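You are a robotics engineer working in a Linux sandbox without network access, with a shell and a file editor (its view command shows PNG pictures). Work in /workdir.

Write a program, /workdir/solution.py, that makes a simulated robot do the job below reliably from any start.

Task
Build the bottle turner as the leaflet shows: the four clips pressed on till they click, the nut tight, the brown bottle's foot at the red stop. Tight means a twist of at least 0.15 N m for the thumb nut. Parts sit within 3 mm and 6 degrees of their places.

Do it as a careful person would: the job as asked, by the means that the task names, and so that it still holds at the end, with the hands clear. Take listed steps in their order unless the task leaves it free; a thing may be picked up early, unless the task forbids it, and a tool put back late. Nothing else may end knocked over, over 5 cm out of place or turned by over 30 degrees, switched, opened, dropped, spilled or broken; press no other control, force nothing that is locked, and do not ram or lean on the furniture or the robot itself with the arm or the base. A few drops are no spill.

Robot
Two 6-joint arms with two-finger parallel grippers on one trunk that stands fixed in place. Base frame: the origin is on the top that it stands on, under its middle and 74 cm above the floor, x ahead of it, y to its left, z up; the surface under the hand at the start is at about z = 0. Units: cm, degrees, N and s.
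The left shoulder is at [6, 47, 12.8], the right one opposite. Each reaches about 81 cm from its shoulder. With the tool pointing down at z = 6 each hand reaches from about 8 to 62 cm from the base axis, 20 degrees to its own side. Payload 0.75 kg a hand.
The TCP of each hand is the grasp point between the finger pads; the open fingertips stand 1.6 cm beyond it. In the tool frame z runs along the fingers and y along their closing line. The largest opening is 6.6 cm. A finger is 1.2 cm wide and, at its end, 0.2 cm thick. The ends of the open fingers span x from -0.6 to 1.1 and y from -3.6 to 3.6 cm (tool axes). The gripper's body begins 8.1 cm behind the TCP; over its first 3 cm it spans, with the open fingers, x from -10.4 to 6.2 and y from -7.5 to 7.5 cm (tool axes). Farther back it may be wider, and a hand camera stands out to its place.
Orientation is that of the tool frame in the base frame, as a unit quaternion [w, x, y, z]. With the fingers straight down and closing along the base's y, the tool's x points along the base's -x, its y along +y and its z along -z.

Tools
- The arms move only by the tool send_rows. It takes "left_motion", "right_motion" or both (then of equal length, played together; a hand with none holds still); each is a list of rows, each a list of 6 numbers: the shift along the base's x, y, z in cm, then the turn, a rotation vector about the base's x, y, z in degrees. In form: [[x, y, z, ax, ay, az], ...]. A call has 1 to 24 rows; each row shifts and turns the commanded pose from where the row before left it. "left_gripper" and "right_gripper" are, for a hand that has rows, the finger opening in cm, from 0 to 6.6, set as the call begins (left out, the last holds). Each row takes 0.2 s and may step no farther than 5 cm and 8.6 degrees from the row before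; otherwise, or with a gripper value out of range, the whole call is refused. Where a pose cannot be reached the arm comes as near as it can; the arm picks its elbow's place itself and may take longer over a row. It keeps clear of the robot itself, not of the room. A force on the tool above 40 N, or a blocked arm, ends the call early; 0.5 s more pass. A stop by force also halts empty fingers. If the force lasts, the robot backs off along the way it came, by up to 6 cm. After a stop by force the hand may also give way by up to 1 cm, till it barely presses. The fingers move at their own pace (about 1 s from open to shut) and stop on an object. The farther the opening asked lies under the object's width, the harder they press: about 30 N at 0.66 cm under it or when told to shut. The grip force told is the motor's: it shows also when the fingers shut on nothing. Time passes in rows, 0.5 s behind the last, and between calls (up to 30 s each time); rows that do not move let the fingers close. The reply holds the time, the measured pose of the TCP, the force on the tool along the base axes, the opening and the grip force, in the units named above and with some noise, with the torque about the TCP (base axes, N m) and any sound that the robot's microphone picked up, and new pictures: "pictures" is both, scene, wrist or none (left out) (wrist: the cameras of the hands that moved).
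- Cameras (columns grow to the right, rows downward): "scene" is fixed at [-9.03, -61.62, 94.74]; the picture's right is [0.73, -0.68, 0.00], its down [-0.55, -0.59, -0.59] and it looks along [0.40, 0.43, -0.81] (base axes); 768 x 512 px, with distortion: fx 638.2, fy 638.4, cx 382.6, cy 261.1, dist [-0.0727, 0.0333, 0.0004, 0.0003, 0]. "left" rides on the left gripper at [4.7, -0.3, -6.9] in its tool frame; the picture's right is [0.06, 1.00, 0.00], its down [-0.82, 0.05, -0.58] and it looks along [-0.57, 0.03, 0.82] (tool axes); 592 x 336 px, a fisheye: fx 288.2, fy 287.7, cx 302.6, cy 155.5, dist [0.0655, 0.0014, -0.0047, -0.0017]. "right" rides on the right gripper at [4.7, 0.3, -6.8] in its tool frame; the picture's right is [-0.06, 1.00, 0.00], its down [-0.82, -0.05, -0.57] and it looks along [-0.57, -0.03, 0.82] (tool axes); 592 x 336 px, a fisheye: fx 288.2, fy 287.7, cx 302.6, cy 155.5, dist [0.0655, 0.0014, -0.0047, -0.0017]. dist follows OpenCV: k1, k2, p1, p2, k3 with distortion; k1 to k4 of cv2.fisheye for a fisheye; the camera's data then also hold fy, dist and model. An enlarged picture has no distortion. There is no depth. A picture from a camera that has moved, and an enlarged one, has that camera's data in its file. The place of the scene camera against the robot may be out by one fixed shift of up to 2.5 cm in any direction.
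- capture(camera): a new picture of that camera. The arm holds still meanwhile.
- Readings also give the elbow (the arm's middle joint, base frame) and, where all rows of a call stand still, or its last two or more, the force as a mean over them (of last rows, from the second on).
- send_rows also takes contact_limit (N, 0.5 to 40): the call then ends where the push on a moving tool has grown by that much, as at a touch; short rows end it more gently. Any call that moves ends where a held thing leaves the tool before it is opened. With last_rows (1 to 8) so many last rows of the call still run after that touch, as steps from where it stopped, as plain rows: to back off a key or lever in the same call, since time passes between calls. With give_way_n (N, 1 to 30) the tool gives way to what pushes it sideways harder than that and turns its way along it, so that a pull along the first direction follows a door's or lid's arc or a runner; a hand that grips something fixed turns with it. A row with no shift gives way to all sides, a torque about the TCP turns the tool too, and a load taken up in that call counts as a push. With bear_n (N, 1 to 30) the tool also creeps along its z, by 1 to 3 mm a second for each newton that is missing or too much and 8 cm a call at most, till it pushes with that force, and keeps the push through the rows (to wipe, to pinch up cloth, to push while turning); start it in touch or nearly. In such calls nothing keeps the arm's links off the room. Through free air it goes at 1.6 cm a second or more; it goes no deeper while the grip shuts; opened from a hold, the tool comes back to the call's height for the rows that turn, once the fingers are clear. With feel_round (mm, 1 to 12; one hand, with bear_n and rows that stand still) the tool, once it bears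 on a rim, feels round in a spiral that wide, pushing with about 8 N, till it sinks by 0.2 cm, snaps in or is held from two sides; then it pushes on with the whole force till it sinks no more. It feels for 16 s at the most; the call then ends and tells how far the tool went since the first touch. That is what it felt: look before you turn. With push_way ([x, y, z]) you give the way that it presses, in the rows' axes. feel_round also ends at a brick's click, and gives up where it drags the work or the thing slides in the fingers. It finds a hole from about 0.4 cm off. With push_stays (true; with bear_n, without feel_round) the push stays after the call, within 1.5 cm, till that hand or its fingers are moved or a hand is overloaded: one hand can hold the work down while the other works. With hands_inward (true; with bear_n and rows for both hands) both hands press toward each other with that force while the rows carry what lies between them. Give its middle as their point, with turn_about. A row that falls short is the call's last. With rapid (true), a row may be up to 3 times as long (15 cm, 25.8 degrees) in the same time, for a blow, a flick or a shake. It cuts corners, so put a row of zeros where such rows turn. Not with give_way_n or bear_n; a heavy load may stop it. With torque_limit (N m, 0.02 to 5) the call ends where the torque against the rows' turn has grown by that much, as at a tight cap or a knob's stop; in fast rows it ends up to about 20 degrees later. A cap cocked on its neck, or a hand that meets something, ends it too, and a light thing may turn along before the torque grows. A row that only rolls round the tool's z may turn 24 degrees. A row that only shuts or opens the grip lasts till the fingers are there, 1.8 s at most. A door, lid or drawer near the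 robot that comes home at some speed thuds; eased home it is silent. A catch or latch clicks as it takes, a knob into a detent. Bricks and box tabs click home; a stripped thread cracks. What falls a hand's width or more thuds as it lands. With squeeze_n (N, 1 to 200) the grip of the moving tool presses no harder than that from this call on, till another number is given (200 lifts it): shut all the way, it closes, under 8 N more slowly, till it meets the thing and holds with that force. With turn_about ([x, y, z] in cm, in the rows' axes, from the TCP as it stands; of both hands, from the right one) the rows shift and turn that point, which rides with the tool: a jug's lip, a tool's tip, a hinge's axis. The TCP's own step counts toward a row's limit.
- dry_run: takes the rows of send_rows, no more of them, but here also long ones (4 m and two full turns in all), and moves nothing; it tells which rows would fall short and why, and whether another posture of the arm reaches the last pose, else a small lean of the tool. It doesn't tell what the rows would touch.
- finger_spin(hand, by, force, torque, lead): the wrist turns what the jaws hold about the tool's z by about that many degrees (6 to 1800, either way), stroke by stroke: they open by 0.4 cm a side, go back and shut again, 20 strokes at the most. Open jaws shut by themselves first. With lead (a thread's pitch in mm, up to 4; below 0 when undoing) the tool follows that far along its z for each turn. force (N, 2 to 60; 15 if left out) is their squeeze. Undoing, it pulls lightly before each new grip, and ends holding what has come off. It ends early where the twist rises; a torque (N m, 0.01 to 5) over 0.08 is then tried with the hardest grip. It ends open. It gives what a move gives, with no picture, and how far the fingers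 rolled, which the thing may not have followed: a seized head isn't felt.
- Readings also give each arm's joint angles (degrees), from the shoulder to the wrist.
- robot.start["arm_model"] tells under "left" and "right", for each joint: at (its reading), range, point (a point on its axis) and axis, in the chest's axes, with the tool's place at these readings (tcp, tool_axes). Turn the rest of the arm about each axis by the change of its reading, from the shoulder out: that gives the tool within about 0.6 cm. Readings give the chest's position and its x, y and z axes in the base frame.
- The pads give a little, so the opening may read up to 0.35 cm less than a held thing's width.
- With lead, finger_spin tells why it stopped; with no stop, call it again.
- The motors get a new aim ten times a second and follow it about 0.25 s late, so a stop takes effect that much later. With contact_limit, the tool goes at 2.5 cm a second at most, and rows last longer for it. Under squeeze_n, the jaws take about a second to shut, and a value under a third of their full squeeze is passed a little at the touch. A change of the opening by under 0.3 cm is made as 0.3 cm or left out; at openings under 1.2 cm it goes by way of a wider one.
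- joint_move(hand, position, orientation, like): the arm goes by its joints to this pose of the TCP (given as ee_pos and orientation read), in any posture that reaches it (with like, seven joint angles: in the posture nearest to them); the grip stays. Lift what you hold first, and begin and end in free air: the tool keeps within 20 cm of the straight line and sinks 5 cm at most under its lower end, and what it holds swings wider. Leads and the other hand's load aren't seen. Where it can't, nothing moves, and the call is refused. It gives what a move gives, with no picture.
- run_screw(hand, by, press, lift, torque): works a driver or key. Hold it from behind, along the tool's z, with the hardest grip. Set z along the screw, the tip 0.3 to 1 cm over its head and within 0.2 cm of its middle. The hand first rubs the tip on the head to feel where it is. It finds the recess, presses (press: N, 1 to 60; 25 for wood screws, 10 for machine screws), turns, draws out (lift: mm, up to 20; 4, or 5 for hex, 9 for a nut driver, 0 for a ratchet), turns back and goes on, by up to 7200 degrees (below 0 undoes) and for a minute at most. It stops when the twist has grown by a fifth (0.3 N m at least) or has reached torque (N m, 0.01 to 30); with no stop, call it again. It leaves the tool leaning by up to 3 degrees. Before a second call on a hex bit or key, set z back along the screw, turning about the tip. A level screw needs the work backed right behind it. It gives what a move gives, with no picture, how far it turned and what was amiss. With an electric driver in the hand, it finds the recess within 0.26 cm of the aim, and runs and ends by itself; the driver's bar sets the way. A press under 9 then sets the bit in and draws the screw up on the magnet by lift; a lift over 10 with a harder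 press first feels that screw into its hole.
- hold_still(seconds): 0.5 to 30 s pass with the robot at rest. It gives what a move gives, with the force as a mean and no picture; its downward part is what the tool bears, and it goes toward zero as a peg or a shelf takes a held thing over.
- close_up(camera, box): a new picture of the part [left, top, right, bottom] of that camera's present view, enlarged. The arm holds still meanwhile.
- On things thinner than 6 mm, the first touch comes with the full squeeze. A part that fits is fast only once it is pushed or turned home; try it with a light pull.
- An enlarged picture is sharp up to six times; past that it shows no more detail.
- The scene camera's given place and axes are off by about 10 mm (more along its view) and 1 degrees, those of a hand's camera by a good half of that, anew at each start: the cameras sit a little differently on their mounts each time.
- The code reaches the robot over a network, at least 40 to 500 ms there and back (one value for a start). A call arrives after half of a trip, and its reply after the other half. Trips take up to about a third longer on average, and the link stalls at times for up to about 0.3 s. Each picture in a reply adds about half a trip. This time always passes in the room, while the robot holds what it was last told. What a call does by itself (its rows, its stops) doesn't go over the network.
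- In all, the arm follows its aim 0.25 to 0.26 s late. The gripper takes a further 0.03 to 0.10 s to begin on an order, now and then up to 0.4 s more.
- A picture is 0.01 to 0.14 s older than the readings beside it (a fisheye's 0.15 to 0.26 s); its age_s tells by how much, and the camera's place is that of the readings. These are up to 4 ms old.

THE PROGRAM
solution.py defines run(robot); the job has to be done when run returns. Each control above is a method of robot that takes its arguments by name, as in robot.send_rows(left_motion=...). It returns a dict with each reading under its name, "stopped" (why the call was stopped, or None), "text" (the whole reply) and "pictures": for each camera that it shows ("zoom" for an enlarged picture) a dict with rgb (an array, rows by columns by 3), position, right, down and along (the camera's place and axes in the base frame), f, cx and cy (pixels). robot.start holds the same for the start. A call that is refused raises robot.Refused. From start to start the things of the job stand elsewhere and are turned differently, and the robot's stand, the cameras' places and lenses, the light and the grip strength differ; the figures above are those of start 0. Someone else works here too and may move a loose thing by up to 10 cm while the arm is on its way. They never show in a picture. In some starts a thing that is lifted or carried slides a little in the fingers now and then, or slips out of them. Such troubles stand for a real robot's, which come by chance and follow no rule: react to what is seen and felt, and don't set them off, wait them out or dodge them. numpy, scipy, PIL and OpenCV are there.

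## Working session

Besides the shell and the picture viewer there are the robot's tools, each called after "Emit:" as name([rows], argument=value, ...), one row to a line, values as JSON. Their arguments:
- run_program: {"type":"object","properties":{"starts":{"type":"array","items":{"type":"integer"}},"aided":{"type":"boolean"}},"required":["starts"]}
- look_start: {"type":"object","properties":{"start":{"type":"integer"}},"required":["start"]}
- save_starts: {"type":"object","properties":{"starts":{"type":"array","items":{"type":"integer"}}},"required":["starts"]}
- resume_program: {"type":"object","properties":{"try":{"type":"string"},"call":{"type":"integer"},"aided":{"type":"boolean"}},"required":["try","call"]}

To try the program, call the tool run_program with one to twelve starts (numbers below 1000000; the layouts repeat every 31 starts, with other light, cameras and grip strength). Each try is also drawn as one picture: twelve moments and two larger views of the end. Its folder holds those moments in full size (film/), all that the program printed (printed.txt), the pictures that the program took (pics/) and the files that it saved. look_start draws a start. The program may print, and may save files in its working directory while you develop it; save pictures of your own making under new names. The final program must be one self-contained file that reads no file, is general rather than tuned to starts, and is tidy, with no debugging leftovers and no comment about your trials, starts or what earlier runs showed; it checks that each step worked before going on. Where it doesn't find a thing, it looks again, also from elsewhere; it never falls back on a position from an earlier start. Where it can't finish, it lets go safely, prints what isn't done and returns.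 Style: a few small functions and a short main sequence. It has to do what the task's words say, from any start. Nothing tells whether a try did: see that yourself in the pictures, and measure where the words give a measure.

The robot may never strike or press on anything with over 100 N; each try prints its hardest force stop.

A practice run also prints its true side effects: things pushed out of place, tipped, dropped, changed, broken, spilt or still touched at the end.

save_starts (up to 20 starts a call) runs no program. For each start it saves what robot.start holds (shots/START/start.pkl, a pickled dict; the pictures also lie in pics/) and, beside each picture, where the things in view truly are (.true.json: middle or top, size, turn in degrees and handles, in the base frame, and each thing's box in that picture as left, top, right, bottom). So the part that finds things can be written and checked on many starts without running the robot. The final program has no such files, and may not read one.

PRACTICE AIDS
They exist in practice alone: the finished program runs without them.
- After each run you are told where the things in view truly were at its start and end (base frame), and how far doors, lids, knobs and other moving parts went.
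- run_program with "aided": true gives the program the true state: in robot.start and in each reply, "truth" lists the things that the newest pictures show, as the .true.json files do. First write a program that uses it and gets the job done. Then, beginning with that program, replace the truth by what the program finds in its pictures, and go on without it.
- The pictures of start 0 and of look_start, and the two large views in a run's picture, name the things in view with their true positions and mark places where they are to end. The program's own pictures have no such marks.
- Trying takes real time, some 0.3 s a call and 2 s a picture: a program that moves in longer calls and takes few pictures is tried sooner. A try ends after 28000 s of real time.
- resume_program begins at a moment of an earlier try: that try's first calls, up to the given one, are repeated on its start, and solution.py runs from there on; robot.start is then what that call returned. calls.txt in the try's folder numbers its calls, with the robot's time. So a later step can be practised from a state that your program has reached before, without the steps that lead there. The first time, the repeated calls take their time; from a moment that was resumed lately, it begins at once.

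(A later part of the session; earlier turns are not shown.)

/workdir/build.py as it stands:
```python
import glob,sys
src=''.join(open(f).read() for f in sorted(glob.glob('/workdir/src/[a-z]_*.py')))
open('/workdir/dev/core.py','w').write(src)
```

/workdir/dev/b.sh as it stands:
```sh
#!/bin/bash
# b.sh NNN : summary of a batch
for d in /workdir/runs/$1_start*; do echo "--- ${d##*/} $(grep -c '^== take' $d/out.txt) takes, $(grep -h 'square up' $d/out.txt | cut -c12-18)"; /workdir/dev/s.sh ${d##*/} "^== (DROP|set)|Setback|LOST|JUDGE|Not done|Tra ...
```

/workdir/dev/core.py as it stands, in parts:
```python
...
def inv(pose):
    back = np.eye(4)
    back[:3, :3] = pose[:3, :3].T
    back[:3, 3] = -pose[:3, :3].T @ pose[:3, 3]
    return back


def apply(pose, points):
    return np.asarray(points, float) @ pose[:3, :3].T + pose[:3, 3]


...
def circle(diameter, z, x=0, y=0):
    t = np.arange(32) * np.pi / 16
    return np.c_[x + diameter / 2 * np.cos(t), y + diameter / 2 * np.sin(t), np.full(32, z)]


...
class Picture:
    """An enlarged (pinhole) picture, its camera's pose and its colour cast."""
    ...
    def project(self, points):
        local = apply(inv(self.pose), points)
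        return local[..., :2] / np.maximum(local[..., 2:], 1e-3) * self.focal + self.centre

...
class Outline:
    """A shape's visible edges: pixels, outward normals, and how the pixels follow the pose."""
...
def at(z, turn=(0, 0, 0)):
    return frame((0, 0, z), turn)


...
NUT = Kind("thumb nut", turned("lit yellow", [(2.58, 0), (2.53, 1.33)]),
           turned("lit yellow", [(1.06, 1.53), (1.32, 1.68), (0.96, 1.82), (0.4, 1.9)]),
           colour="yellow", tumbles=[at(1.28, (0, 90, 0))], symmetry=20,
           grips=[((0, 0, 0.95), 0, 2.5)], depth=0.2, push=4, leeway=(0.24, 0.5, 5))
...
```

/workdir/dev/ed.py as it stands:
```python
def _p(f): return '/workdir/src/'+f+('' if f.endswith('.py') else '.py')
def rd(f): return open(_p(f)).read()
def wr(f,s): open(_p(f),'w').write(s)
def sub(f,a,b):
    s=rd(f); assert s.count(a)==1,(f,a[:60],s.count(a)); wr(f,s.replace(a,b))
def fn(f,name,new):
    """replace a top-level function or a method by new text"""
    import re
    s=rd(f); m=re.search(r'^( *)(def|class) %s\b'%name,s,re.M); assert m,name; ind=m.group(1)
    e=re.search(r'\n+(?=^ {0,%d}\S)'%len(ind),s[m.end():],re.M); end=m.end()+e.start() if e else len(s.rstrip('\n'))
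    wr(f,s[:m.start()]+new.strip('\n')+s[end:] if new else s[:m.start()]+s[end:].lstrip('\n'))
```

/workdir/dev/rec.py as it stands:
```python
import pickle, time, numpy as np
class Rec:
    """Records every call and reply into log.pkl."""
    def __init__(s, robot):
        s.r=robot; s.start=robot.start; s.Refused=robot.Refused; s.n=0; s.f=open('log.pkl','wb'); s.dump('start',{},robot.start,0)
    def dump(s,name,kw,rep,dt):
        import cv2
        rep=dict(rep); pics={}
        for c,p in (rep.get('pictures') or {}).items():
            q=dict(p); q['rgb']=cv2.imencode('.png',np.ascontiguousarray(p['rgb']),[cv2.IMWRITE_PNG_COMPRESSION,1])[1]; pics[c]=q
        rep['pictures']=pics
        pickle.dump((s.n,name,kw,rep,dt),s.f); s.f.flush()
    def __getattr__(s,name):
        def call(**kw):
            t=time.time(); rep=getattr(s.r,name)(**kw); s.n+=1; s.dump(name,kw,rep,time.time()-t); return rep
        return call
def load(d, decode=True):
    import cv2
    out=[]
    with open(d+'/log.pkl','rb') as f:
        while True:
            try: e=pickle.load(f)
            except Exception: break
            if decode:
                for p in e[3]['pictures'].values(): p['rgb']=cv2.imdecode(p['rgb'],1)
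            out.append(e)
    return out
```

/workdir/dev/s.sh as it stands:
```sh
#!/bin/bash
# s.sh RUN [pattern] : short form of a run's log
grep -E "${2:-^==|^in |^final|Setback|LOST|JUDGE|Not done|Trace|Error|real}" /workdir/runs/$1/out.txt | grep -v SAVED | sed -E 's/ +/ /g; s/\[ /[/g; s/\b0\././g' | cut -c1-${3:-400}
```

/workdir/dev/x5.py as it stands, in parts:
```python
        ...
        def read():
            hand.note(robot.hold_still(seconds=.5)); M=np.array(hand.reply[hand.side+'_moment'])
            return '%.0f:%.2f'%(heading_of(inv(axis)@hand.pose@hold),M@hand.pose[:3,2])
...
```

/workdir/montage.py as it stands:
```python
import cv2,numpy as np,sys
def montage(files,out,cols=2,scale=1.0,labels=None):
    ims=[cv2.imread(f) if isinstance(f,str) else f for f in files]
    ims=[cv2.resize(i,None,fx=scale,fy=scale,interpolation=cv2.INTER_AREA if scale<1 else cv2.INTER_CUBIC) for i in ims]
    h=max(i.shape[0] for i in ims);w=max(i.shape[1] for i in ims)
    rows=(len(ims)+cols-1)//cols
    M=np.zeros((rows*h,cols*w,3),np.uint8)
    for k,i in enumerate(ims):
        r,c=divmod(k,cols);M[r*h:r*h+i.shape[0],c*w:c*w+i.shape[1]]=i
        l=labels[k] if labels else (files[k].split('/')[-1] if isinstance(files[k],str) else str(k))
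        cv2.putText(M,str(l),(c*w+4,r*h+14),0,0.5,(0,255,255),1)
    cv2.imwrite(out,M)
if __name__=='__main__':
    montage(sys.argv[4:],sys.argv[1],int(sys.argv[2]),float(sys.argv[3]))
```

Emit:
run_program(starts=[411,341,342,343,344,345,346,347,348,349], aided=true)

```text
start 411: the program ran to its end; ended at 1367 s after 882 calls; force stops 0; side effects: none; picture: runs/070_start411/film.png
truly, at the start (base frame, cm): turner base middle [32.2, 4.6, 2.3], turned -73.0 degrees; bearing block middle [19.2, 46.0, 2.5], turned -118.0 degrees; bearing block middle [32.0, 37.9, 2.5], turned -74.0 degrees; bearing block middle [30.1, 32.0, 2.5], turned -100.0 degrees; bearing block middle [33.2, 28.6, 2.5], turned -96.0 degrees; roller middle [39.7, 34.9, 2.3], turned -95.0 degrees; roller middle [46.1, 34.4, 2.3], turned -95.0 degrees; small brown bottle middle [51.2, -32.4, 3.7], turned -84.0 degrees; stop peg middle [34.9, -23.8, 4.7], turned 80.0 degrees; hopper post middle [33.7, -30.4, 7.2], turned -100.0 degrees; hopper arm middle [22.5, -26.4, 0.6], turned 168.0 degrees; sand hopper middle [32.4, -38.1, 3.7], turned 80.0 degrees; catch pan middle [13.6, -10.2, 1.5], turned -101.0 degrees; bearing clip middle [31.4, 47.9, 0.7], turned -55.0 degrees; bearing clip middle [23.3, 38.6, 0.7], turned -67.0 degrees; bearing clip middle [21.9, 30.7, 0.7], turned -85.0 degrees
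truly, at the end (base frame, cm): turner base middle [32.2, 4.6, 2.3], turned -73.0 degrees; bearing block middle [23.9, 16.1, 3.7], turned -73.0 degrees; bearing block middle [33.8, 1.5, 3.7], turned -73.0 degrees; bearing block middle [28.7, 0.0, 3.7], turned -73.0 degrees; bearing block middle [29.0, 17.6, 3.7], turned -73.0 degrees; roller middle [31.5, 9.4, 5.4], turned -73.0 degrees; roller middle [26.3, 7.9, 5.4], turned -73.0 degrees; small brown bottle middle [30.3, 4.0, 8.7], turned -73.0 degrees; stop peg middle [27.1, 14.6, 5.4], turned 147.0 degrees; hopper post middle [39.6, -1.4, 7.9], turned -73.0 degrees; hopper arm middle [35.8, -2.4, 13.3], turned -75.0 degrees; sand hopper middle [32.3, -3.4, 14.5], turned 138.0 degrees; catch pan middle [33.2, -5.5, 2.7], turned -73.0 degrees; bearing clip middle [28.7, 0.0, 6.0], turned -73.0 degrees; bearing clip middle [34.0, 1.6, 6.1], turned -73.0 degrees; bearing clip middle [29.0, 17.6, 6.0], turned -73.0 degrees

start 341: the program ran to its end; ended at 1546 s after 902 calls; force stops 0; side effects: none; picture: runs/070_start341/film.png
truly, at the start (base frame, cm): turner base middle [36.8, -5.2, 2.3], turned -107.0 degrees; bearing block middle [26.9, 39.8, 2.5], turned -71.0 degrees; bearing block middle [30.4, 29.8, 2.5], turned -123.0 degrees; bearing block middle [19.7, 10.0, 2.5], turned -57.0 degrees; bearing block middle [29.7, 16.4, 2.5], turned -88.0 degrees; roller middle [41.4, 29.0, 2.3], turned -85.0 degrees; roller middle [47.7, 29.5, 2.3], turned -85.0 degrees; small brown bottle middle [51.9, -45.1, 3.7], turned -122.0 degrees; stop peg middle [33.6, -28.7, 4.7], turned 99.0 degrees; hopper post middle [34.6, -35.3, 7.2], turned -81.0 degrees; hopper arm middle [26.0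, -39.0, 0.6], turned -164.0 degrees; sand hopper middle [35.9, -43.0, 3.7], turned 99.0 degrees; catch pan middle [19.0, -27.0, 1.5], turned -78.0 degrees; bearing clip middle [17.1, 37.3, 0.7], turned -64.0 degrees; bearing clip middle [23.5, 31.6, 0.7], turned -100.0 degrees; bearing clip middle [17.0, 14.8, 0.7], turned -121.0 degrees
truly, at the end (base frame, cm): turner base middle [36.8, -5.2, 2.3], turned -107.0 degrees; bearing block middle [36.3, 8.9, 3.7], turned -107.0 degrees; bearing block middle [41.3, 7.4, 3.7], turned -106.0 degrees; bearing block middle [36.5, -8.7, 3.8], turned -107.0 degrees; bearing block middle [31.3, -7.2, 3.7], turned -107.0 degrees; roller middle [39.0, -0.6, 5.4], turned -106.0 degrees; roller middle [33.7, 0.9, 5.4], turned -107.0 degrees; small brown bottle middle [34.9, -4.7, 8.6], turned -106.0 degrees; stop peg middle [38.1, 5.9, 5.4], turned 135.0 degrees; hopper post middle [39.7, -14.3, 7.9], turned -107.0 degrees; hopper arm middle [35.9, -13.1, 13.3], turned -108.0 degrees; sand hopper middle [32.5, -12.0, 14.5], turned 157.0 degrees; catch pan middle [32.0, -14.2, 2.7], turned -107.0 degrees; bearing clip middle [36.6, -8.7, 6.1], turned -107.0 degrees; bearing clip middle [31.3, -7.1, 6.0], turned 74.0 degrees; bearing clip middle [41.3, 7.4, 6.0], turned -108.0 degrees

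start 342: the program ran to its end; ended at 1414 s after 870 calls; force stops 0; side effects: none; picture: runs/070_start342/film.png
truly, at the start (base frame, cm): turner base middle [30.8, 3.0, 2.3], turned -81.0 degrees; bearing block middle [31.9, 51.1, 2.5], turned -127.0 degrees; bearing block middle [34.5, 27.4, 2.5], turned -111.0 degrees; bearing block middle [18.5, 25.3, 2.5], turned -113.0 degrees; bearing block middle [28.9, 28.1, 2.5], turned -69.0 degrees; roller middle [45.7, 37.3, 2.3], turned -77.0 degrees; roller middle [51.9, 38.8, 2.3], turned -77.0 degrees; small brown bottle middle [47.2, -36.2, 3.7], turned -65.0 degrees; stop peg middle [35.0, -23.8, 4.7], turned 91.0 degrees; hopper post middle [35.2, -30.5, 7.2], turned -89.0 degrees; hopper arm middle [24.4, -35.1, 0.6], turned 168.0 degrees; sand hopper middle [35.3, -38.3, 3.7], turned 91.0 degrees; catch pan middle [16.3, -22.5, 1.5], turned -85.0 degrees; bearing clip middle [19.4, 41.1, 0.7], turned -123.0 degrees; bearing clip middle [28.5, 42.3, 0.7], turned -88.0 degrees; bearing clip middle [12.1, 25.1, 0.7], turned -128.0 degrees
truly, at the end (base frame, cm): turner base middle [30.8, 3.0, 2.3], turned -81.0 degrees; bearing block middle [32.0, -0.3, 3.8], turned 99.0 degrees; bearing block middle [24.1, 15.5, 3.7], turned -81.0 degrees; bearing block middle [26.7, -1.1, 3.7], turned -81.0 degrees; bearing block middle [29.3, 16.3, 3.7], turned -80.0 degrees; roller middle [30.8, 8.0, 5.4], turned -80.0 degrees; roller middle [25.3, 7.1, 5.4], turned -82.0 degrees; small brown bottle middle [28.8, 2.9, 8.6], turned -81.0 degrees; stop peg middle [27.1, 13.6, 5.4], turned 173.0 degrees; hopper post middle [37.3, -3.8, 7.9], turned -81.0 degrees; hopper arm middle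 [33.5, -4.4, 13.3], turned -82.0 degrees; sand hopper middle [29.9, -5.0, 14.5], turned 139.0 degrees; catch pan middle [30.4, -7.1, 2.7], turned -81.0 degrees; bearing clip middle [32.2, -0.2, 6.1], turned -80.0 degrees; bearing clip middle [26.5, -1.1, 6.1], turned -81.0 degrees; bearing clip middle [29.3, 16.3, 6.0], turned -81.0 degrees

start 343: the program ran to its end; ended at 1459 s after 877 calls; force stops 0; side effects: none; picture: runs/070_start343/film.png
truly, at the start (base frame, cm): turner base middle [31.3, 4.1, 2.3], turned -107.0 degrees; bearing block middle [32.6, 48.0, 2.5], turned -78.0 degrees; bearing block middle [17.4, 33.9, 2.5], turned -71.0 degrees; bearing block middle [38.9, 36.6, 2.5], turned -85.0 degrees; bearing block middle [35.1, 29.1, 2.5], turned -96.0 degrees; roller middle [50.4, 37.0, 2.3], turned -90.0 degrees; roller middle [56.8, 37.0, 2.3], turned -90.0 degrees; small brown bottle middle [44.3, -37.5, 3.7], turned -91.0 degrees; stop peg middle [36.5, -27.1, 4.7], turned 84.0 degrees; hopper post middle [35.8, -33.8, 7.2], turned -96.0 degrees; hopper arm middle [13.2, -23.7, 0.6], turned -152.0 degrees; sand hopper middle [35.0, -41.6, 3.7], turned 84.0 degrees; catch pan middle [23.2, -20.9, 1.5], turned -105.0 degrees; bearing clip middle [31.0, 33.8, 0.7], turned -94.0 degrees; bearing clip middle [12.6, 36.2, 0.7], turned -122.0 degrees; bearing clip middle [36.2, 39.8, 0.7], turned -93.0 degrees
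truly, at the end (base frame, cm): turner base middle [31.3, 4.1, 2.3], turned -107.0 degrees; bearing block middle [25.8, 2.2, 3.7], turned -107.0 degrees; bearing block middle [31.0, 0.7, 3.8], turned -107.0 degrees; bearing block middle [35.8, 16.7, 3.7], turned -107.0 degrees; bearing block middle [30.8, 18.3, 3.7], turned -107.0 degrees; roller middle [33.5, 8.6, 5.4], turned -107.0 degrees; roller middle [28.2, 10.1, 5.4], turned 73.0 degrees; small brown bottle middle [29.4, 4.6, 8.7], turned -107.0 degrees; stop peg middle [32.6, 15.2, 5.4], turned 137.0 degrees; hopper post middle [34.1, -5.0, 7.9], turned -107.0 degrees; hopper arm middle [30.4, -3.8, 13.4], turned -108.0 degrees; sand hopper middle [27.0, -2.6, 14.5], turned 138.0 degrees; catch pan middle [26.4, -4.9, 2.7], turned -107.0 degrees; bearing clip middle [35.9, 16.7, 6.0], turned -107.0 degrees; bearing clip middle [31.1, 0.6, 6.1], turned -106.0 degrees; bearing clip middle [25.8, 2.2, 6.0], turned -106.0 degrees

start 344: the program ran to its end; ended at 1551 s after 839 calls; force stops 0; side effects: none; picture: runs/070_start344/film.png
truly, at the start (base frame, cm): turner base middle [31.5, 2.6, 2.3], turned -102.0 degrees; bearing block middle [30.1, 50.0, 2.5], turned -117.0 degrees; bearing block middle [29.3, 42.6, 2.5], turned -73.0 degrees; bearing block middle [30.5, 24.1, 2.5], turned -90.0 degrees; bearing block middle [29.0, 28.6, 2.5], turned -86.0 degrees; roller middle [41.5, 41.3, 2.3], turned -113.0 degrees; roller middle [47.4, 38.8, 2.3], turned -113.0 degrees; small brown bottle middle [44.1, -35.2, 3.7], turned -82.0 degrees; stop peg middle [34.6, -24.4, 4.7], turned 82.0 degrees; hopper post middle [33.7, -31.0, 7.2], turned -98.0 degrees; hopper arm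 middle [21.3, -36.8, 0.6], turned -167.0 degrees; sand hopper middle [32.7, -38.7, 3.7], turned 82.0 degrees; catch pan middle [23.7, -22.0, 1.5], turned -84.0 degrees; bearing clip middle [14.7, 33.6, 0.7], turned -108.0 degrees; bearing clip middle [29.3, 32.8, 0.7], turned -118.0 degrees; bearing clip middle [24.2, 37.7, 0.7], turned -93.0 degrees
truly, at the end (base frame, cm): turner base middle [31.5, 2.6, 2.3], turned -102.0 degrees; bearing block middle [29.8, 16.7, 3.7], turned -102.0 degrees; bearing block middle [34.9, 15.6, 3.7], turned -102.0 degrees; bearing block middle [26.3, 0.3, 3.7], turned -102.0 degrees; bearing block middle [31.5, -0.8, 3.8], turned -102.0 degrees; roller middle [33.3, 7.4, 5.4], turned 79.0 degrees; roller middle [28.0, 8.6, 5.4], turned 78.0 degrees; small brown bottle middle [29.6, 2.9, 8.7], turned -101.0 degrees; stop peg middle [31.9, 13.8, 5.4], turned 160.0 degrees; hopper post middle [35.2, -6.2, 7.9], turned -102.0 degrees; hopper arm middle [31.3, -5.3, 13.3], turned -103.0 degrees; sand hopper middle [27.8, -4.5, 14.5], turned 117.0 degrees; catch pan middle [27.4, -6.7, 2.7], turned -102.0 degrees; bearing clip middle [31.6, -0.9, 6.1], turned 79.0 degrees; bearing clip middle [34.9, 15.6, 6.0], turned -101.0 degrees; bearing clip middle [26.2, 0.3, 6.0], turned -102.0 degrees

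start 345: the program ran to its end; ended at 1752 s after 922 calls; force stops 0; side effects: none; picture: runs/070_start345/film.png
truly, at the start (base frame, cm): turner base middle [33.3, 2.6, 2.3], turned -80.0 degrees; bearing block middle [32.4, 47.1, 2.5], turned -61.0 degrees; bearing block middle [35.7, 29.1, 2.5], turned -111.0 degrees; bearing block middle [33.1, 38.2, 2.5], turned -70.0 degrees; bearing block middle [30.2, 30.9, 2.5], turned -106.0 degrees; roller middle [46.6, 36.4, 2.3], turned -64.0 degrees; roller middle [52.3, 39.2, 2.3], turned -64.0 degrees; small brown bottle middle [46.0, -37.2, 3.7], turned -82.0 degrees; stop peg middle [35.9, -19.5, 4.7], turned 79.0 degrees; hopper post middle [34.6, -26.1, 7.2], turned -101.0 degrees; hopper arm middle [13.0, -30.1, 0.6], turned 177.0 degrees; sand hopper middle [33.1, -33.7, 3.7], turned 79.0 degrees; catch pan middle [13.7, -14.9, 1.5], turned -119.0 degrees; bearing clip middle [17.8, 45.3, 0.7], turned -61.0 degrees; bearing clip middle [24.8, 38.3, 0.7], turned -77.0 degrees; bearing clip middle [11.2, 26.5, 0.7], turned -109.0 degrees
truly, at the end (base frame, cm): turner base middle [33.3, 2.6, 2.3], turned -80.0 degrees; bearing block middle [29.3, -1.5, 3.7], turned -81.0 degrees; bearing block middle [31.7, 15.9, 3.7], turned -80.0 degrees; bearing block middle [34.6, -0.7, 3.7], turned -80.0 degrees; bearing block middle [26.5, 15.0, 3.7], turned -81.0 degrees; roller middle [33.2, 7.5, 5.4], turned -80.0 degrees; roller middle [27.8, 6.6, 5.4], turned -81.0 degrees; small brown bottle middle [31.4, 2.2, 8.6], turned -80.0 degrees; stop peg middle [29.5, 13.1, 5.4], turned 136.0 degrees; hopper post middle [40.0, -4.2, 7.9], turned -80.0 degrees; hopper arm middle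 [36.1, -4.8, 13.0], turned -80.0 degrees; sand hopper middle [33.1, -33.9, 3.7], turned 79.0 degrees; catch pan middle [33.1, -7.6, 2.7], turned -80.0 degrees; bearing clip middle [34.6, -0.6, 6.0], turned -80.0 degrees; bearing clip middle [29.2, -1.5, 6.0], turned -81.0 degrees; bearing clip middle [26.5, 15.0, 6.0], turned -81.0 degrees

start 346: the program ran to its end; ended at 1772 s after 893 calls; force stops 0; side effects: none; picture: runs/070_start346/film.png
truly, at the start (base frame, cm): turner base middle [37.9, -6.2, 2.3], turned -96.0 degrees; bearing block middle [29.6, 40.1, 2.5], turned -113.0 degrees; bearing block middle [19.5, 29.1, 2.5], turned -50.0 degrees; bearing block middle [17.5, 16.9, 2.5], turned -124.0 degrees; bearing block middle [23.8, 12.3, 2.5], turned -57.0 degrees; roller middle [48.0, 29.3, 2.3], turned -112.0 degrees; roller middle [54.0, 27.0, 2.3], turned -112.0 degrees; small brown bottle middle [47.5, -44.2, 3.7], turned -112.0 degrees; stop peg middle [33.1, -31.7, 4.7], turned 101.0 degrees; hopper post middle [34.4, -38.3, 7.2], turned -79.0 degrees; hopper arm middle [11.7, -30.9, 0.6], turned 160.0 degrees; sand hopper middle [35.9, -45.9, 3.7], turned 101.0 degrees; catch pan middle [22.4, -31.3, 1.5], turned -57.0 degrees; bearing clip middle [15.5, 38.5, 0.7], turned -98.0 degrees; bearing clip middle [34.3, 17.3, 0.7], turned -53.0 degrees; bearing clip middle [26.5, 21.1, 0.7], turned -127.0 degrees
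truly, at the end (base frame, cm): turner base middle [37.9, -6.2, 2.3], turned -96.0 degrees; bearing block middle [39.9, 7.0, 3.7], turned -96.0 degrees; bearing block middle [34.7, 7.6, 3.7], turned -96.0 degrees; bearing block middle [33.0, -9.1, 3.7], turned -96.0 degrees; bearing block middle [38.2, -9.6, 3.7], turned -96.0 degrees; roller middle [33.8, -0.8, 5.4], turned 84.0 degrees; roller middle [39.1, -1.4, 5.4], turned 84.0 degrees; small brown bottle middle [35.9, -5.9, 8.7], turned -96.0 degrees; stop peg middle [37.1, 4.9, 5.4], turned 143.0 degrees; hopper post middle [42.5, -14.5, 7.9], turned -96.0 degrees; hopper arm middle [38.6, -14.0, 13.3], turned -97.0 degrees; sand hopper middle [35.0, -13.6, 14.5], turned 145.0 degrees; catch pan middle [34.9, -16.0, 2.7], turned -96.0 degrees; bearing clip middle [38.2, -9.6, 6.0], turned 84.0 degrees; bearing clip middle [34.7, 7.6, 6.0], turned -96.0 degrees; bearing clip middle [33.0, -9.1, 6.0], turned -95.0 degrees

start 347: the program ran to its end; ended at 1085 s after 473 calls; force stops 0; side effects: none; picture: runs/070_start347/film.png
truly, at the start (base frame, cm): turner base middle [36.5, -2.6, 2.3], turned -84.0 degrees; bearing block middle [29.9, 33.8, 2.5], turned -126.0 degrees; bearing block middle [34.1, 28.0, 2.5], turned -79.0 degrees; bearing block middle [18.0, 21.6, 2.5], turned -72.0 degrees; bearing block middle [31.9, 19.3, 2.5], turned -111.0 degrees; roller middle [43.4, 29.4, 2.3], turned -106.0 degrees; roller middle [49.5, 27.7, 2.3], turned -106.0 degrees; small brown bottle middle [44.1, -32.9, 3.7], turned -95.0 degrees; stop peg middle [33.2, -31.2, 4.7], turned 91.0 degrees; hopper post middle [33.2, -37.9, 7.2], turned -89.0 degrees; hopper arm middle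 [17.6, -33.7, 0.6], turned 150.0 degrees; sand hopper middle [33.3, -45.7, 3.7], turned 91.0 degrees; catch pan middle [20.0, -21.3, 1.5], turned -128.0 degrees; bearing clip middle [16.3, 33.6, 0.7], turned -128.0 degrees; bearing clip middle [20.7, 29.1, 0.7], turned -70.0 degrees; bearing clip middle [27.4, 27.9, 0.7], turned -99.0 degrees
truly, at the end (base frame, cm): turner base middle [36.5, -2.6, 2.3], turned -84.0 degrees; bearing block middle [30.5, 10.2, 3.7], turned -84.0 degrees; bearing block middle [37.5, -5.9, 3.7], turned -84.0 degrees; bearing block middle [35.7, 10.8, 3.7], turned -84.0 degrees; bearing block middle [32.3, -6.4, 3.7], turned -84.0 degrees; roller middle [36.6, 2.3, 5.4], turned -84.0 degrees; roller middle [71.3, 22.1, 1.4], turned -99.0 degrees; small brown bottle middle [44.1, -32.9, 3.7], turned -95.0 degrees; stop peg middle [33.3, 8.2, 5.4], turned 156.0 degrees; hopper post middle [33.2, -38.0, 7.2], turned -89.0 degrees; hopper arm middle [17.6, -33.7, 0.6], turned 150.0 degrees; sand hopper middle [33.3, -45.8, 3.7], turned 91.0 degrees; catch pan middle [20.0, -21.3, 1.5], turned -128.0 degrees; bearing clip middle [16.3, 33.6, 0.7], turned -128.0 degrees; bearing clip middle [20.7, 29.1, 0.7], turned -70.0 degrees; bearing clip middle [27.4, 27.9, 0.7], turned -99.0 degrees

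start 348: the program ran to its end; ended at 1502 s after 841 calls; force stops 0; side effects: none; picture: runs/070_start348/film.png
truly, at the start (base frame, cm): turner base middle [34.5, -5.3, 2.3], turned -80.0 degrees; bearing block middle [19.1, 25.2, 2.5], turned -96.0 degrees; bearing block middle [31.8, 20.4, 2.5], turned -94.0 degrees; bearing block middle [35.4, 28.2, 2.5], turned -61.0 degrees; bearing block middle [31.7, 14.4, 2.5], turned -98.0 degrees; roller middle [45.5, 27.8, 2.3], turned -97.0 degrees; roller middle [51.9, 27.1, 2.3], turned -97.0 degrees; small brown bottle middle [46.0, -43.7, 3.7], turned -88.0 degrees; stop peg middle [35.9, -30.9, 4.7], turned 82.0 degrees; hopper post middle [35.0, -37.6, 7.2], turned -98.0 degrees; hopper arm middle [26.1, -47.3, 0.6], turned -174.0 degrees; sand hopper middle [33.9, -45.3, 3.7], turned 82.0 degrees; catch pan middle [15.3, -21.8, 1.5], turned -66.0 degrees; bearing clip middle [14.8, 35.8, 0.7], turned -118.0 degrees; bearing clip middle [12.4, 26.4, 0.7], turned -79.0 degrees; bearing clip middle [29.6, 24.5, 0.7], turned -61.0 degrees
truly, at the end (base frame, cm): turner base middle [34.5, -5.3, 2.3], turned -80.0 degrees; bearing block middle [32.8, 8.0, 3.7], turned -80.0 degrees; bearing block middle [27.6, 7.0, 3.7], turned -80.0 degrees; bearing block middle [35.8, -8.5, 3.7], turned -80.0 degrees; bearing block middle [30.5, -9.5, 3.7], turned -80.0 degrees; roller middle [34.4, -0.3, 5.4], turned -79.0 degrees; roller middle [29.0, -1.3, 5.4], turned -80.0 degrees; small brown bottle middle [32.6, -5.6, 8.7], turned -79.0 degrees; stop peg middle [30.6, 5.2, 5.4], turned 163.0 degrees; hopper post middle [41.3, -12.0, 7.9], turned -80.0 degrees; hopper arm middle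 [37.4, -12.7, 13.3], turned -80.0 degrees; sand hopper middle [33.8, -13.3, 14.5], turned 115.0 degrees; catch pan middle [34.4, -15.5, 2.7], turned -80.0 degrees; bearing clip middle [35.9, -8.5, 6.0], turned -81.0 degrees; bearing clip middle [30.4, -9.5, 6.0], turned 100.0 degrees; bearing clip middle [27.6, 7.0, 6.0], turned -80.0 degrees

start 349: the program ran to its end; ended at 1586 s after 983 calls; force stops 0; side effects: none; picture: runs/070_start349/film.png
truly, at the start (base frame, cm): turner base middle [32.2, 4.6, 2.3], turned -73.0 degrees; bearing block middle [19.1, 46.0, 2.5], turned -118.0 degrees; bearing block middle [32.0, 37.9, 2.5], turned -74.0 degrees; bearing block middle [30.1, 32.0, 2.5], turned -100.0 degrees; bearing block middle [33.2, 28.6, 2.5], turned -96.0 degrees; roller middle [39.7, 34.9, 2.3], turned -95.0 degrees; roller middle [46.1, 34.4, 2.3], turned -95.0 degrees; small brown bottle middle [51.2, -32.3, 3.7], turned -84.0 degrees; stop peg middle [34.9, -23.8, 4.7], turned 80.0 degrees; hopper post middle [33.8, -30.4, 7.2], turned -100.0 degrees; hopper arm middle [22.5, -26.4, 0.6], turned 168.0 degrees; sand hopper middle [32.5, -38.1, 3.7], turned 80.0 degrees; catch pan middle [13.6, -10.2, 1.5], turned -101.0 degrees; bearing clip middle [31.4, 47.9, 0.7], turned -55.0 degrees; bearing clip middle [23.3, 38.6, 0.7], turned -67.0 degrees; bearing clip middle [21.8, 30.7, 0.7], turned -85.0 degrees
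truly, at the end (base frame, cm): turner base middle [32.2, 4.6, 2.3], turned -73.0 degrees; bearing block middle [23.9, 16.1, 3.7], turned 107.0 degrees; bearing block middle [33.8, 1.5, 3.8], turned -73.0 degrees; bearing block middle [29.0, 17.6, 3.7], turned -73.0 degrees; bearing block middle [28.7, 0.0, 3.7], turned -73.0 degrees; roller middle [31.5, 9.6, 5.4], turned -73.0 degrees; roller middle [26.3, 7.8, 5.4], turned -74.0 degrees; small brown bottle middle [30.3, 4.0, 8.7], turned -73.0 degrees; stop peg middle [27.1, 14.6, 5.4], turned 146.0 degrees; hopper post middle [39.6, -1.3, 7.9], turned -73.0 degrees; hopper arm middle [35.8, -2.4, 13.3], turned -74.0 degrees; sand hopper middle [32.2, -3.5, 14.5], turned 110.0 degrees; catch pan middle [33.2, -5.5, 2.7], turned -73.0 degrees; bearing clip middle [28.7, 0.0, 6.0], turned -73.0 degrees; bearing clip middle [34.0, 1.6, 6.1], turned -72.0 degrees; bearing clip middle [29.0, 17.6, 6.0], turned -73.0 degrees
```

```bash
cd /workdir; dev/b.sh 070; cd dev; python3 c25.py 070 | grep -i hopper; ./s.sh 070_start345 "^==|^see|^scan|Setback|grip" | tail -60 | cut -c1-140
```

```text
--- 070_start341 20 takes,  -0.043
== DROP lift roller [40.87 29.01 5.98 -.18 .45 -85.09] 248
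LOST roller [41.52 28.57 16.47] None 
== set down clip [24. 9. .]
== DROP lie thumb nut [23.88 -27.04 3.45 59.13 -12.15 126.94] 676
LOST thumb nut [23.91 -27.09 12.27] None 
JUDGE(mm) 15 arm 0,-2,-1 y-1 t1; hopp -0,-1,-1 t1; 
--- 070_start342 21 takes,  0.2331
== DROP lift roller [51.27 39.95 6.1 -.14 -.15 -75.97] 239
LOST roller [51.81 39.98 16.68] None 
== set down clip [16. 27. .]
== DROP lie hopper post [15.84 -18.06 3.31 -40.46 20.55 -28.28] 513
LOST hopper post [15.9 -18.38 11.99] None 
== set down hopper post [16. -18. .9]
JUDGE(mm) 15 arm -1,-1,-1 y-1 t1; hopp -0,-1,-1 t1; 
--- 070_start343 21 takes,  -0.018
== DROP lie stop peg [39.88 -18.06 3.11 36.23 27.9 -51.46] 182
LOST stop peg [39.65 -18.07 11.33] None 
== set down stop peg [16. . .7]
== set down clip [16. 27. .]
== DROP lift bottle [43.52 -38.01 7.55 -.43 -.38 -91.55] 574
LOST bottle [44.13 -37.96 17.73] None 
JUDGE(mm) 15 arm 0,-2,0 y-1 t1; hopp -1,-2,-1 t1; 
--- 070_start344 20 takes,  0.2236
== DROP lie roller [15.98 17.99 5.35 17.37 4.86 -48.68] 249
LOST roller [16.01 18.17 14.17] None 
== set down hopper arm [16. -27. .6]
== DROP lift hopper [32.11 -39.03 3.99 -.08 .13 9.41] 790
LOST hopper [32.66 -38.96 14.19] None 
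JUDGE(mm) 15 arm -0,-2,-1 y-1 t1; hopp -1,-1,-1 t1; 
--- 070_start345 27 takes, 
== set down clip [16. 27. .]
== DROP lift hopper arm [12.9 -34.06 4.6 .22 -.68 175.92] 603
LOST hopper arm [13.06 -33.73 14.51] None 
== DROP lie thumb nut [23.9 -35.93 3.55 -8.38 49.8 -16.46] 683
LOST thumb nut [23.63 -36.19 12.61] None 
Setback: the thumb nut isn't where it was.
Setback: the thumb nut lies otherwise than it seemed.
Setback: the thumb nut isn't where it was.
Setback: the thumb nut lies otherwise than it seemed.
Setback: the thumb nut isn't where it was.
Setback: the thumb nut lies otherwise than it seemed.
Setback: the thumb nut isn't where it was.
Setback: the thumb nut lies otherwise than it seemed.
Setback: the thumb nut isn't where it was.
Not done: the thumb nut isn't where it was. Still to fit: hopper, thumb nut
JUDGE(mm) 15 arm -0,-2,-4 y0 t7 !!; hopp 281,-45,-109 t0 !!; 
--- 070_start346 22 takes,  0.1015
== set down clip [24. 9. .]
== DROP lift catch pan [22.12 -31.33 3.9 -.08 -.33 122.47] 491
LOST catch pan [22.49 -31.18 14.02] None heard: snap
LOST bottle [48.3 -33.49 23.44] 
== set down thumb nut [16. -27. .]
JUDGE(mm) 15 arm -1,-1,-1 y-1 t1; hopp -1,-1,-1 t1; 
--- 070_start347 8 takes, 
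== DROP lift roller [43.22 29.37 6.06 -.34 .56 -105.17] 245
LOST roller [43.43 29.16 16.58] None 
== DROP lift roller [49.48 27.51 6.35 .12 -.04 -106.02] 293
LOST roller [50. 27.16 16.7 ] None 
      9 Setback: no roller is found within reach.
Not done: no roller is found within reach. Still to fit: bottle, hopper, hopper post, hopper arm, thumb nut, catch pan, roller, clip, clip, clip, clip
JUDGE(mm) 15 roll -159,366,-40 y-15 t120 !!; bott 310,64,-50 y-11 t0 !!; post 271,-125,-7 y-5 t0 !!; arm 212,-237,-128 y-36 t0 !!; hopp 348,-57,-109 t0 !!; pan 69,-164,-12 y-44 t0 !!; clip -247,-117,-
--- 070_start348 21 takes,  -0.147
LOST roller [44.29 13.37 22.66] 
== set down clip [16. 9. .]
Setback: the clip isn't where it was.
== set down thumb nut [16. -27. .]
JUDGE(mm) 15 arm -0,-1,-1 y0 t1; hopp -0,-1,-1 t1; 
--- 070_start349 18 takes,  -0.097
== set down bearing block [16. 9. .]
Setback: the bearing block didn't go in.
JUDGE(mm) 15 arm -1,-3,-1 y-1 t1; hopp -1,-4,-1 t1 !!; 
--- 070_start411 17 takes,  0.0068
JUDGE(mm) 15 arm -1,-3,-1 y-2 t1; hopp -1,-2,-1 t1; 
hopper post            8 [ 0.15 -0.88  0.  ] [0.48 0.58 0.  ] >3: 0.00
hopper arm             8 [-0.38 -1.75 -0.87] [0.44 0.37 0.33] >3: 0.00
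sand hopper            8 [-0.79 -1.62 -1.  ] [0.4  0.69 0.  ] >3: 0.12
hopper-arm             8 [-0.41  0.14 -0.12] [0.51 0.55 0.33] >3: 0.00
== take thumb nut right cost .2 lean -84 2.5 4.1 [22.81 -39.54 1.28] 1274.2 748
see .44 .36 248 [.01 -.16 -.09 -.02 -.01 -7.27]
Setback: the thumb nut lies otherwise than it seemed.
== take thumb nut right cost 1.3 lean 18 2.5 4.1 [22.39 -40.07 . ] 1312.5 753
see .52 .38 251 [-.2 .09 .27 .08 .2 1.48]
Setback: the thumb nut isn't where it was.
scan right 67.49000000000001 [0]
scan right 67.49000000000001 [52]
scan left 67.49000000000001 [52]
scan right 67.49000000000001 [56]
scan left 67.49000000000001 [56]
scan right 67.49000000000001 [56]
scan left 67.49000000000001 [56]
scan right 67.49000000000001 [56]
scan left 67.49000000000001 [56]
scan right 67.49000000000001 [56]
scan left 67.49000000000001 [56]
scan right 67.49000000000001 [63]
== take thumb nut right cost .2 lean -84 2.5 4.1 [22.83 -39.6 1.28] 1416.2 801
see .44 .35 250 [-.01 -.12 -.03 .04 -.04 -5.75]
Setback: the thumb nut lies otherwise than it seemed.
== take thumb nut right cost 1.4 lean 18 2.5 4.1 [22.41 -40.11 . ] 1449.0 806
see .52 .39 251 [-.2 .13 .24 .06 .19 .32]
Setback: the thumb nut isn't where it was.
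scan right 67.49000000000001 [0]
scan right 67.49000000000001 [52]
scan left 67.49000000000001 [52]
scan right 67.49000000000001 [54]
scan left 67.49000000000001 [54]
scan right 67.49000000000001 [54]
scan left 67.49000000000001 [54]
scan right 67.49000000000001 [54]
scan left 67.49000000000001 [54]
scan right 67.49000000000001 [54]
scan left 67.49000000000001 [54]
scan right 67.49000000000001 [64]
== take thumb nut right cost .2 lean -84 2.5 4.1 [22.85 -39.59 1.28] 1554.5 854
see .44 .36 248 [-.07 -.09 -.05 .02 -.02 -4.9 ]
Setback: the thumb nut lies otherwise than it seemed.
== take thumb nut right cost 1.3 lean 18 2.5 4.1 [22.38 -40.08 . ] 1590.7 859
see .51 .37 251 [-.16 .12 .27 .04 .2 1.21]
Setback: the thumb nut isn't where it was.
scan right 67.49000000000001 [0]
scan right 67.49000000000001 [54]
scan left 67.49000000000001 [54]
scan right 67.49000000000001 [55]
scan left 67.49000000000001 [55]
scan right 67.49000000000001 [55]
scan left 67.49000000000001 [55]
scan right 67.49000000000001 [55]
scan left 67.49000000000001 [55]
scan right 67.49000000000001 [55]
scan left 67.49000000000001 [55]
scan right 67.49000000000001 [63]
== take thumb nut right cost .2 lean -84 2.5 4.1 [22.82 -39.6 1.28] 1695.5 907
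see .45 .36 250 [. -.13 -.08 -.02 . -8.21]
Setback: the thumb nut lies otherwise than it seemed.
== take thumb nut right cost 1.4 lean 18 2.5 4.1 [22.41 -40.12 . ] 1727.4 912
see .53 .40 249 [-.13 .25 .21 .08 .2 -2.2 ]
Setback: the thumb nut isn't where it was.
```

```bash
cd /workdir/dev; cat > c29.py <<'EOF'
from aid import *
from rec import load
from montage import montage
run='../runs/070_start345'; log={e[0]:e for e in load(run)}
def fits():
    f=open(run+'/fits.pkl','rb')
    while True:
        try: yield pickle.load(f)
        except EOFError: return
F=[r for r in fits() if r[1]=='thumb nut' and r[0]>683]
ims=[]; lab=[]
for n in sorted({r[0] for r in F})[:40]:
    r=max([x for x in F if x[0]==n],key=lambda x:x[4])
    if np.linalg.norm(r[3][:2,3]-[22.6,-40])>3: continue
    data=log[n][3]['pictures']['zoom']; pic=Picture(data,r[2],r[5]); c=pic.project(np.array([22.5,-40,1.])); d=np.linalg.norm(r[2][:3,3]-[22.5,-40,1]); w=data['f']*3/d
    M=np.array([[150/w,0,150-150/w*c[0]],[0,150/w,150-150/w*c[1]]]); im=cv2.warpAffine(data['rgb'][...,::-1],M,(300,300),flags=cv2.INTER_CUBIC)
    im2=im.copy()
    for p in Outline(pic,NUT.shape,r[3],[]).pixels: cv2.circle(im2,tuple(int(v) for v in M@[*p,1]),1,(0,0,255),-1)
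    ims+=[im,im2]; lab+=['%d'%n,'%.2f'%r[4]]
montage(ims[:12],'/workdir/tmp/m.png',4,1,lab[:12])
EOF
python3 c29.py
```

```text
(no output)
```

View /workdir/tmp/m.png

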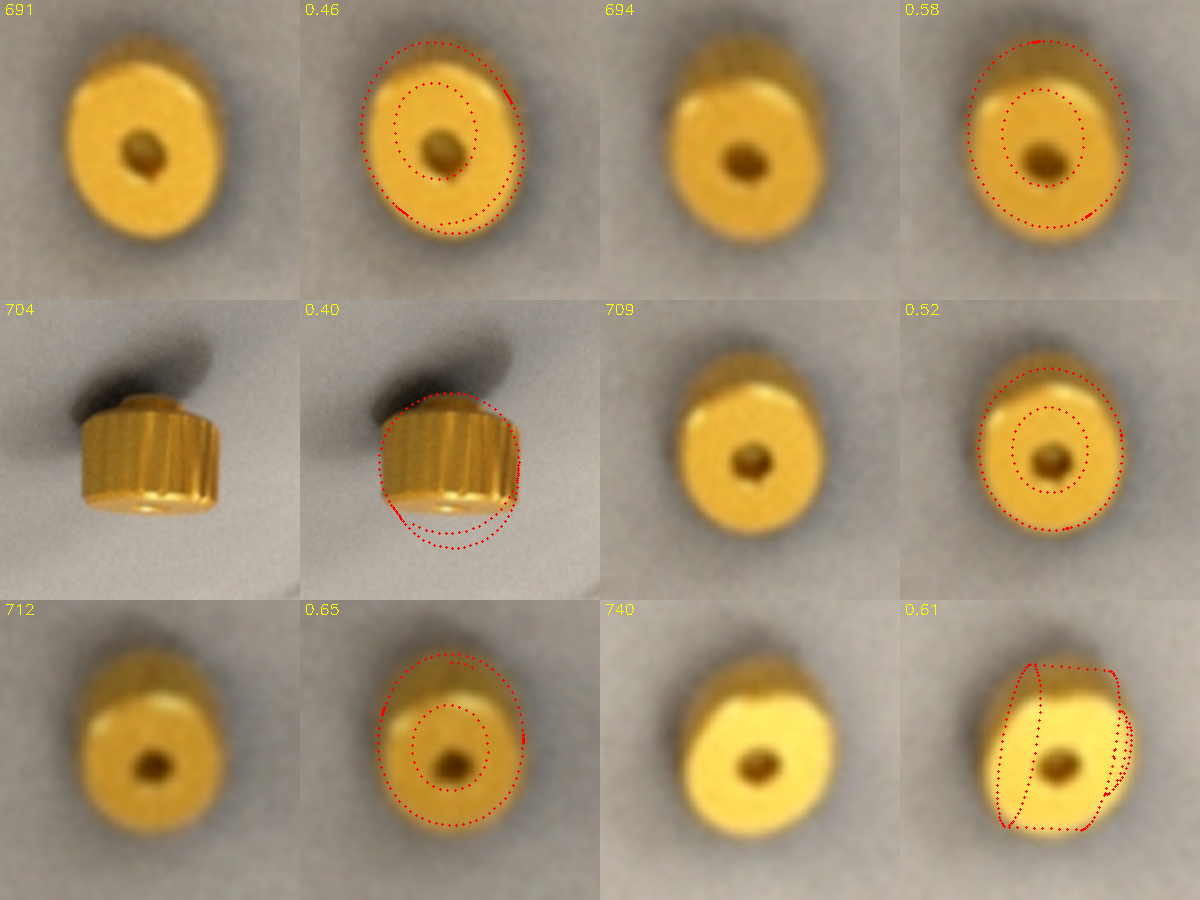

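```bash
cd /workdir/dev; python3 - <<'EOF'
from ed import *
sub('c_parts','''tumbles=[at(1.28, (0, 90, 0))], symmetry=20,''','''tumbles=[at(1.28, (0, 90, 0)), at(1.8, (0, 148, 0))], symmetry=20,''')
EOF
python3 ../build.py; cat > c30.py <<'EOF'
from aid import *
import sys
for b in sys.argv[1:]:
  out=[]
  for run in sorted(glob.glob('../runs/%s_start*'%b)):
    if 'Not done' in open(run+'/out.txt').read(): continue
    F=[]; f=open(run+'/fits.pkl','rb')
    try:
        while True: F.append(pickle.load(f))
    except EOFError: pass
    H=[r for r in F if r[1]=='hopper']; n=H[-1][0]; ns=sorted({r[0] for r in H})
    row=[]
    for k in ns[-2:]:
        h=[r for r in H if r[0]==k][0]; A=[r for r in F if r[1]=='hopper arm' and r[0]==k]; B=[r for r in F if r[1]=='base' and r[0]==k][-1]
        p=apply(h[3],(0,0,2.6)); row+=[*(apply(inv(A[-1][3]),p)-[0,-7.5,.6])*10,*(apply(inv(B[3]),p)-[7.8,-2,14])*10]
    out.append(row); print(run[-7:],np.round(row,1))
  print(b,np.mean(out,0).round(1),np.std(out,0).round(1))
EOF
python3 c30.py 066 070; grep -A12 "== insert hopper e" ../runs/070_start349/out.txt | head -0; tail -32 ../runs/070_start349/out.txt | sed -E 's/ +/ /g; s/\[ /[/g; s/\b0\././g' | cut -c1-130
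```

```text
tart318 [ 0.4 -0.4  1.1 -0.9 -0.3  0.1  0.3 -0.7  1.7 -0.8 -1.4  0. ]
tart319 [ 0.5 -0.8  1.6  1.2 -1.4  1.   0.6 -0.2  1.3 -0.  -1.6 -0.2]
tart320 [-0.1 -0.3 -0.8 -1.4 -2.4 -0.7  0.5 -0.8  0.3 -0.7 -2.5 -0.3]
tart322 [ 0.1 -0.1  1.1 -0.1  0.7  0.9 -0.  -0.1  0.9 -0.8 -1.3 -0.4]
tart327 [ 0.5 -0.3  0.3  2.4 -1.1  0.5  0.4 -0.5  0.9  0.1 -2.4 -0.5]
tart328 [ 0.8 -0.5  1.1  1.1 -2.2 -0.4  0.8 -0.5  1.1 -0.4 -1.6 -0.3]
tart330 [ 0.5 -0.1  0.1  0.3 -1.  -0.1  0.8 -0.1  0.7 -0.7 -0.8  0.1]
tart332 [-0.7  0.  -0.9 -1.9 -1.8 -0.6  0.6 -0.7  0.4  1.2 -2.2 -0.4]
tart335 [ 0.4  0.1 -0.5  1.6 -0.6 -0.9  0.5  0.2  0.3  0.9 -0.5 -0.9]
tart338 [ 0.9 -0.6  0.8  1.7 -0.5  0.7  0.4 -0.5  1.5  0.2 -1.1  0.2]
tart340 [ 0.8 -0.1  1.4  1.7 -0.6  0.3  0.3 -0.2  0.3 -0.6 -1.9 -0.5]
066 [ 0.4 -0.3  0.5  0.5 -1.   0.1  0.5 -0.4  0.9 -0.1 -1.6 -0.3] [0.5 0.3 0.8 1.4 0.9 0.6 0.2 0.3 0.5 0.7 0.6 0.3]
tart341 [ 0.2 -1.   0.6  0.7 -1.5 -0.4  0.2 -0.5  0.9 -0.9 -1.7 -0.4]
tart342 [-0.4 -0.4  0.1 -2.8 -1.3 -0.2 -1.8 -1.4 -3.7 -3.2 -1.4 -5. ]
tart343 [ 0.7  0.1  0.9  0.8  0.   0.4  0.6 -0.4  0.7 -0.4 -1.3 -0.3]
tart344 [ 0.7 -0.8  1.  -1.6 -0.5  1.1  0.3  0.1  0.6 -0.6 -0.8 -0.2]
tart346 [ 0.5  0.1  0.5 -0.6  0.2  0.2 -1.2 -1.   2.7 -1.  -0.7 -0.2]
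tart348 [ 0.6  0.4  1.5  2.1  0.3  0.9  0.1 -1.7  2.  -0.3 -0.5 -0.5]
tart349 [ 0.5  0.2  0.5  1.5  0.9  0.4  0.2 -3.1  1.8 -0.7 -1.2 -0.3]
tart411 [ 0.9 -0.2  1.2  0.9  0.3  0.4  0.6 -0.1  1.1 -1.  -1.2 -0. ]
070 [ 0.5 -0.2  0.8  0.1 -0.2  0.4 -0.1 -1.   0.8 -1.  -1.1 -0.9] [0.4 0.5 0.4 1.5 0.8 0.5 0.8 1.  1.8 0.9 0.4 1.6]
 settle 2 [-.04 .03 .06]
grip 4.9 [.02 .02 -.07 .24 .06 -.18]
== insert hopper effort .1 959
held .82 .82 473 [.02 -.02 -.02 -.29 .46 .11] 
base 1.00 1.00 .32 .06 [.01 -.02 .04 .01 -.03 .03]
host .99 .83 189 .03 [-.1 .12 .02 -.19 -.17 1.33]
 hover [.06 .12 4.04 .08 .18 -.07]
held .79 .79 473 [.02 -.01 -.01 .08 .17 -.01] 
base 1.00 1.00 .31 .06 [-.02 . .04 .03 -.01 -.02]
host .89 .81 173 .03 [-.12 .1 .05 -.29 -.13 1.57]
 hover [.05 .1 3.24 .03 -.31 .04]
held .80 .79 473 [-.01 .01 .01 -.06 -.08 -.08] 
base 1.00 1.00 .30 .06 [.04 .02 .03 .06 -.02 -.03]
host .84 .81 160 .03 [-.06 .11 .05 -.16 -.08 1.09]
 hover [.03 .2 2.61 .23 -.31 .41]
 settle 1 [.01 -.11 .04]
 sink 0 [-.08 -.05 1.73 .07 .14 .08] [9.6, 15.7, 5.0] 
 sink 0 [-.13 -.01 1.19 .12 .25 -.05] [5.8, 8.9, 4.4] 
 sink 0 [-.08 -.01 .32 .12 .25 -.01] [5.0, 8.4, 4.5] 
 sink 0 [-.06 -. .01 -.04 .19 .15] [8.8, 13.9, 5.5] 
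held .82 .82 473 [-.01 -.01 . .1 -.07 -.01] 
base 1.00 1.00 .28 .07 [. .02 .03 .04 .02 -.01]
host .97 .92 80 .05 [-. .07 .01 .16 .04 .76]
in [-.02 -.06 .03 -.05 .15 .4 ] [. . .]
 square up -.09770297546140475
base .99 .95 .33 .05 [-.05 -.03 .03 -.05 -.02 . ]
host .90 .84 121 .09 [-.09 .19 -.21 .03 .23 -.04]
final .84 .84 446 [.04 -.26 .18 1.03 -.36 -.02] .86 
== SAVED 978 20 withdraw 1126.5 1575.7
== SAVED 980 21 withdraw 1579.5 1575.7
JUDGE(mm) 15 bloc -0,0,-0 y0 t0; bloc 0,0,1 y0 t4; bloc 0,1,-0 y0 t0; bloc -0,-1,-0 y0 t1; roll 0,2,-0 y0 t15; roll 2,-1,-0 y-1 t1
real 1320 s
```

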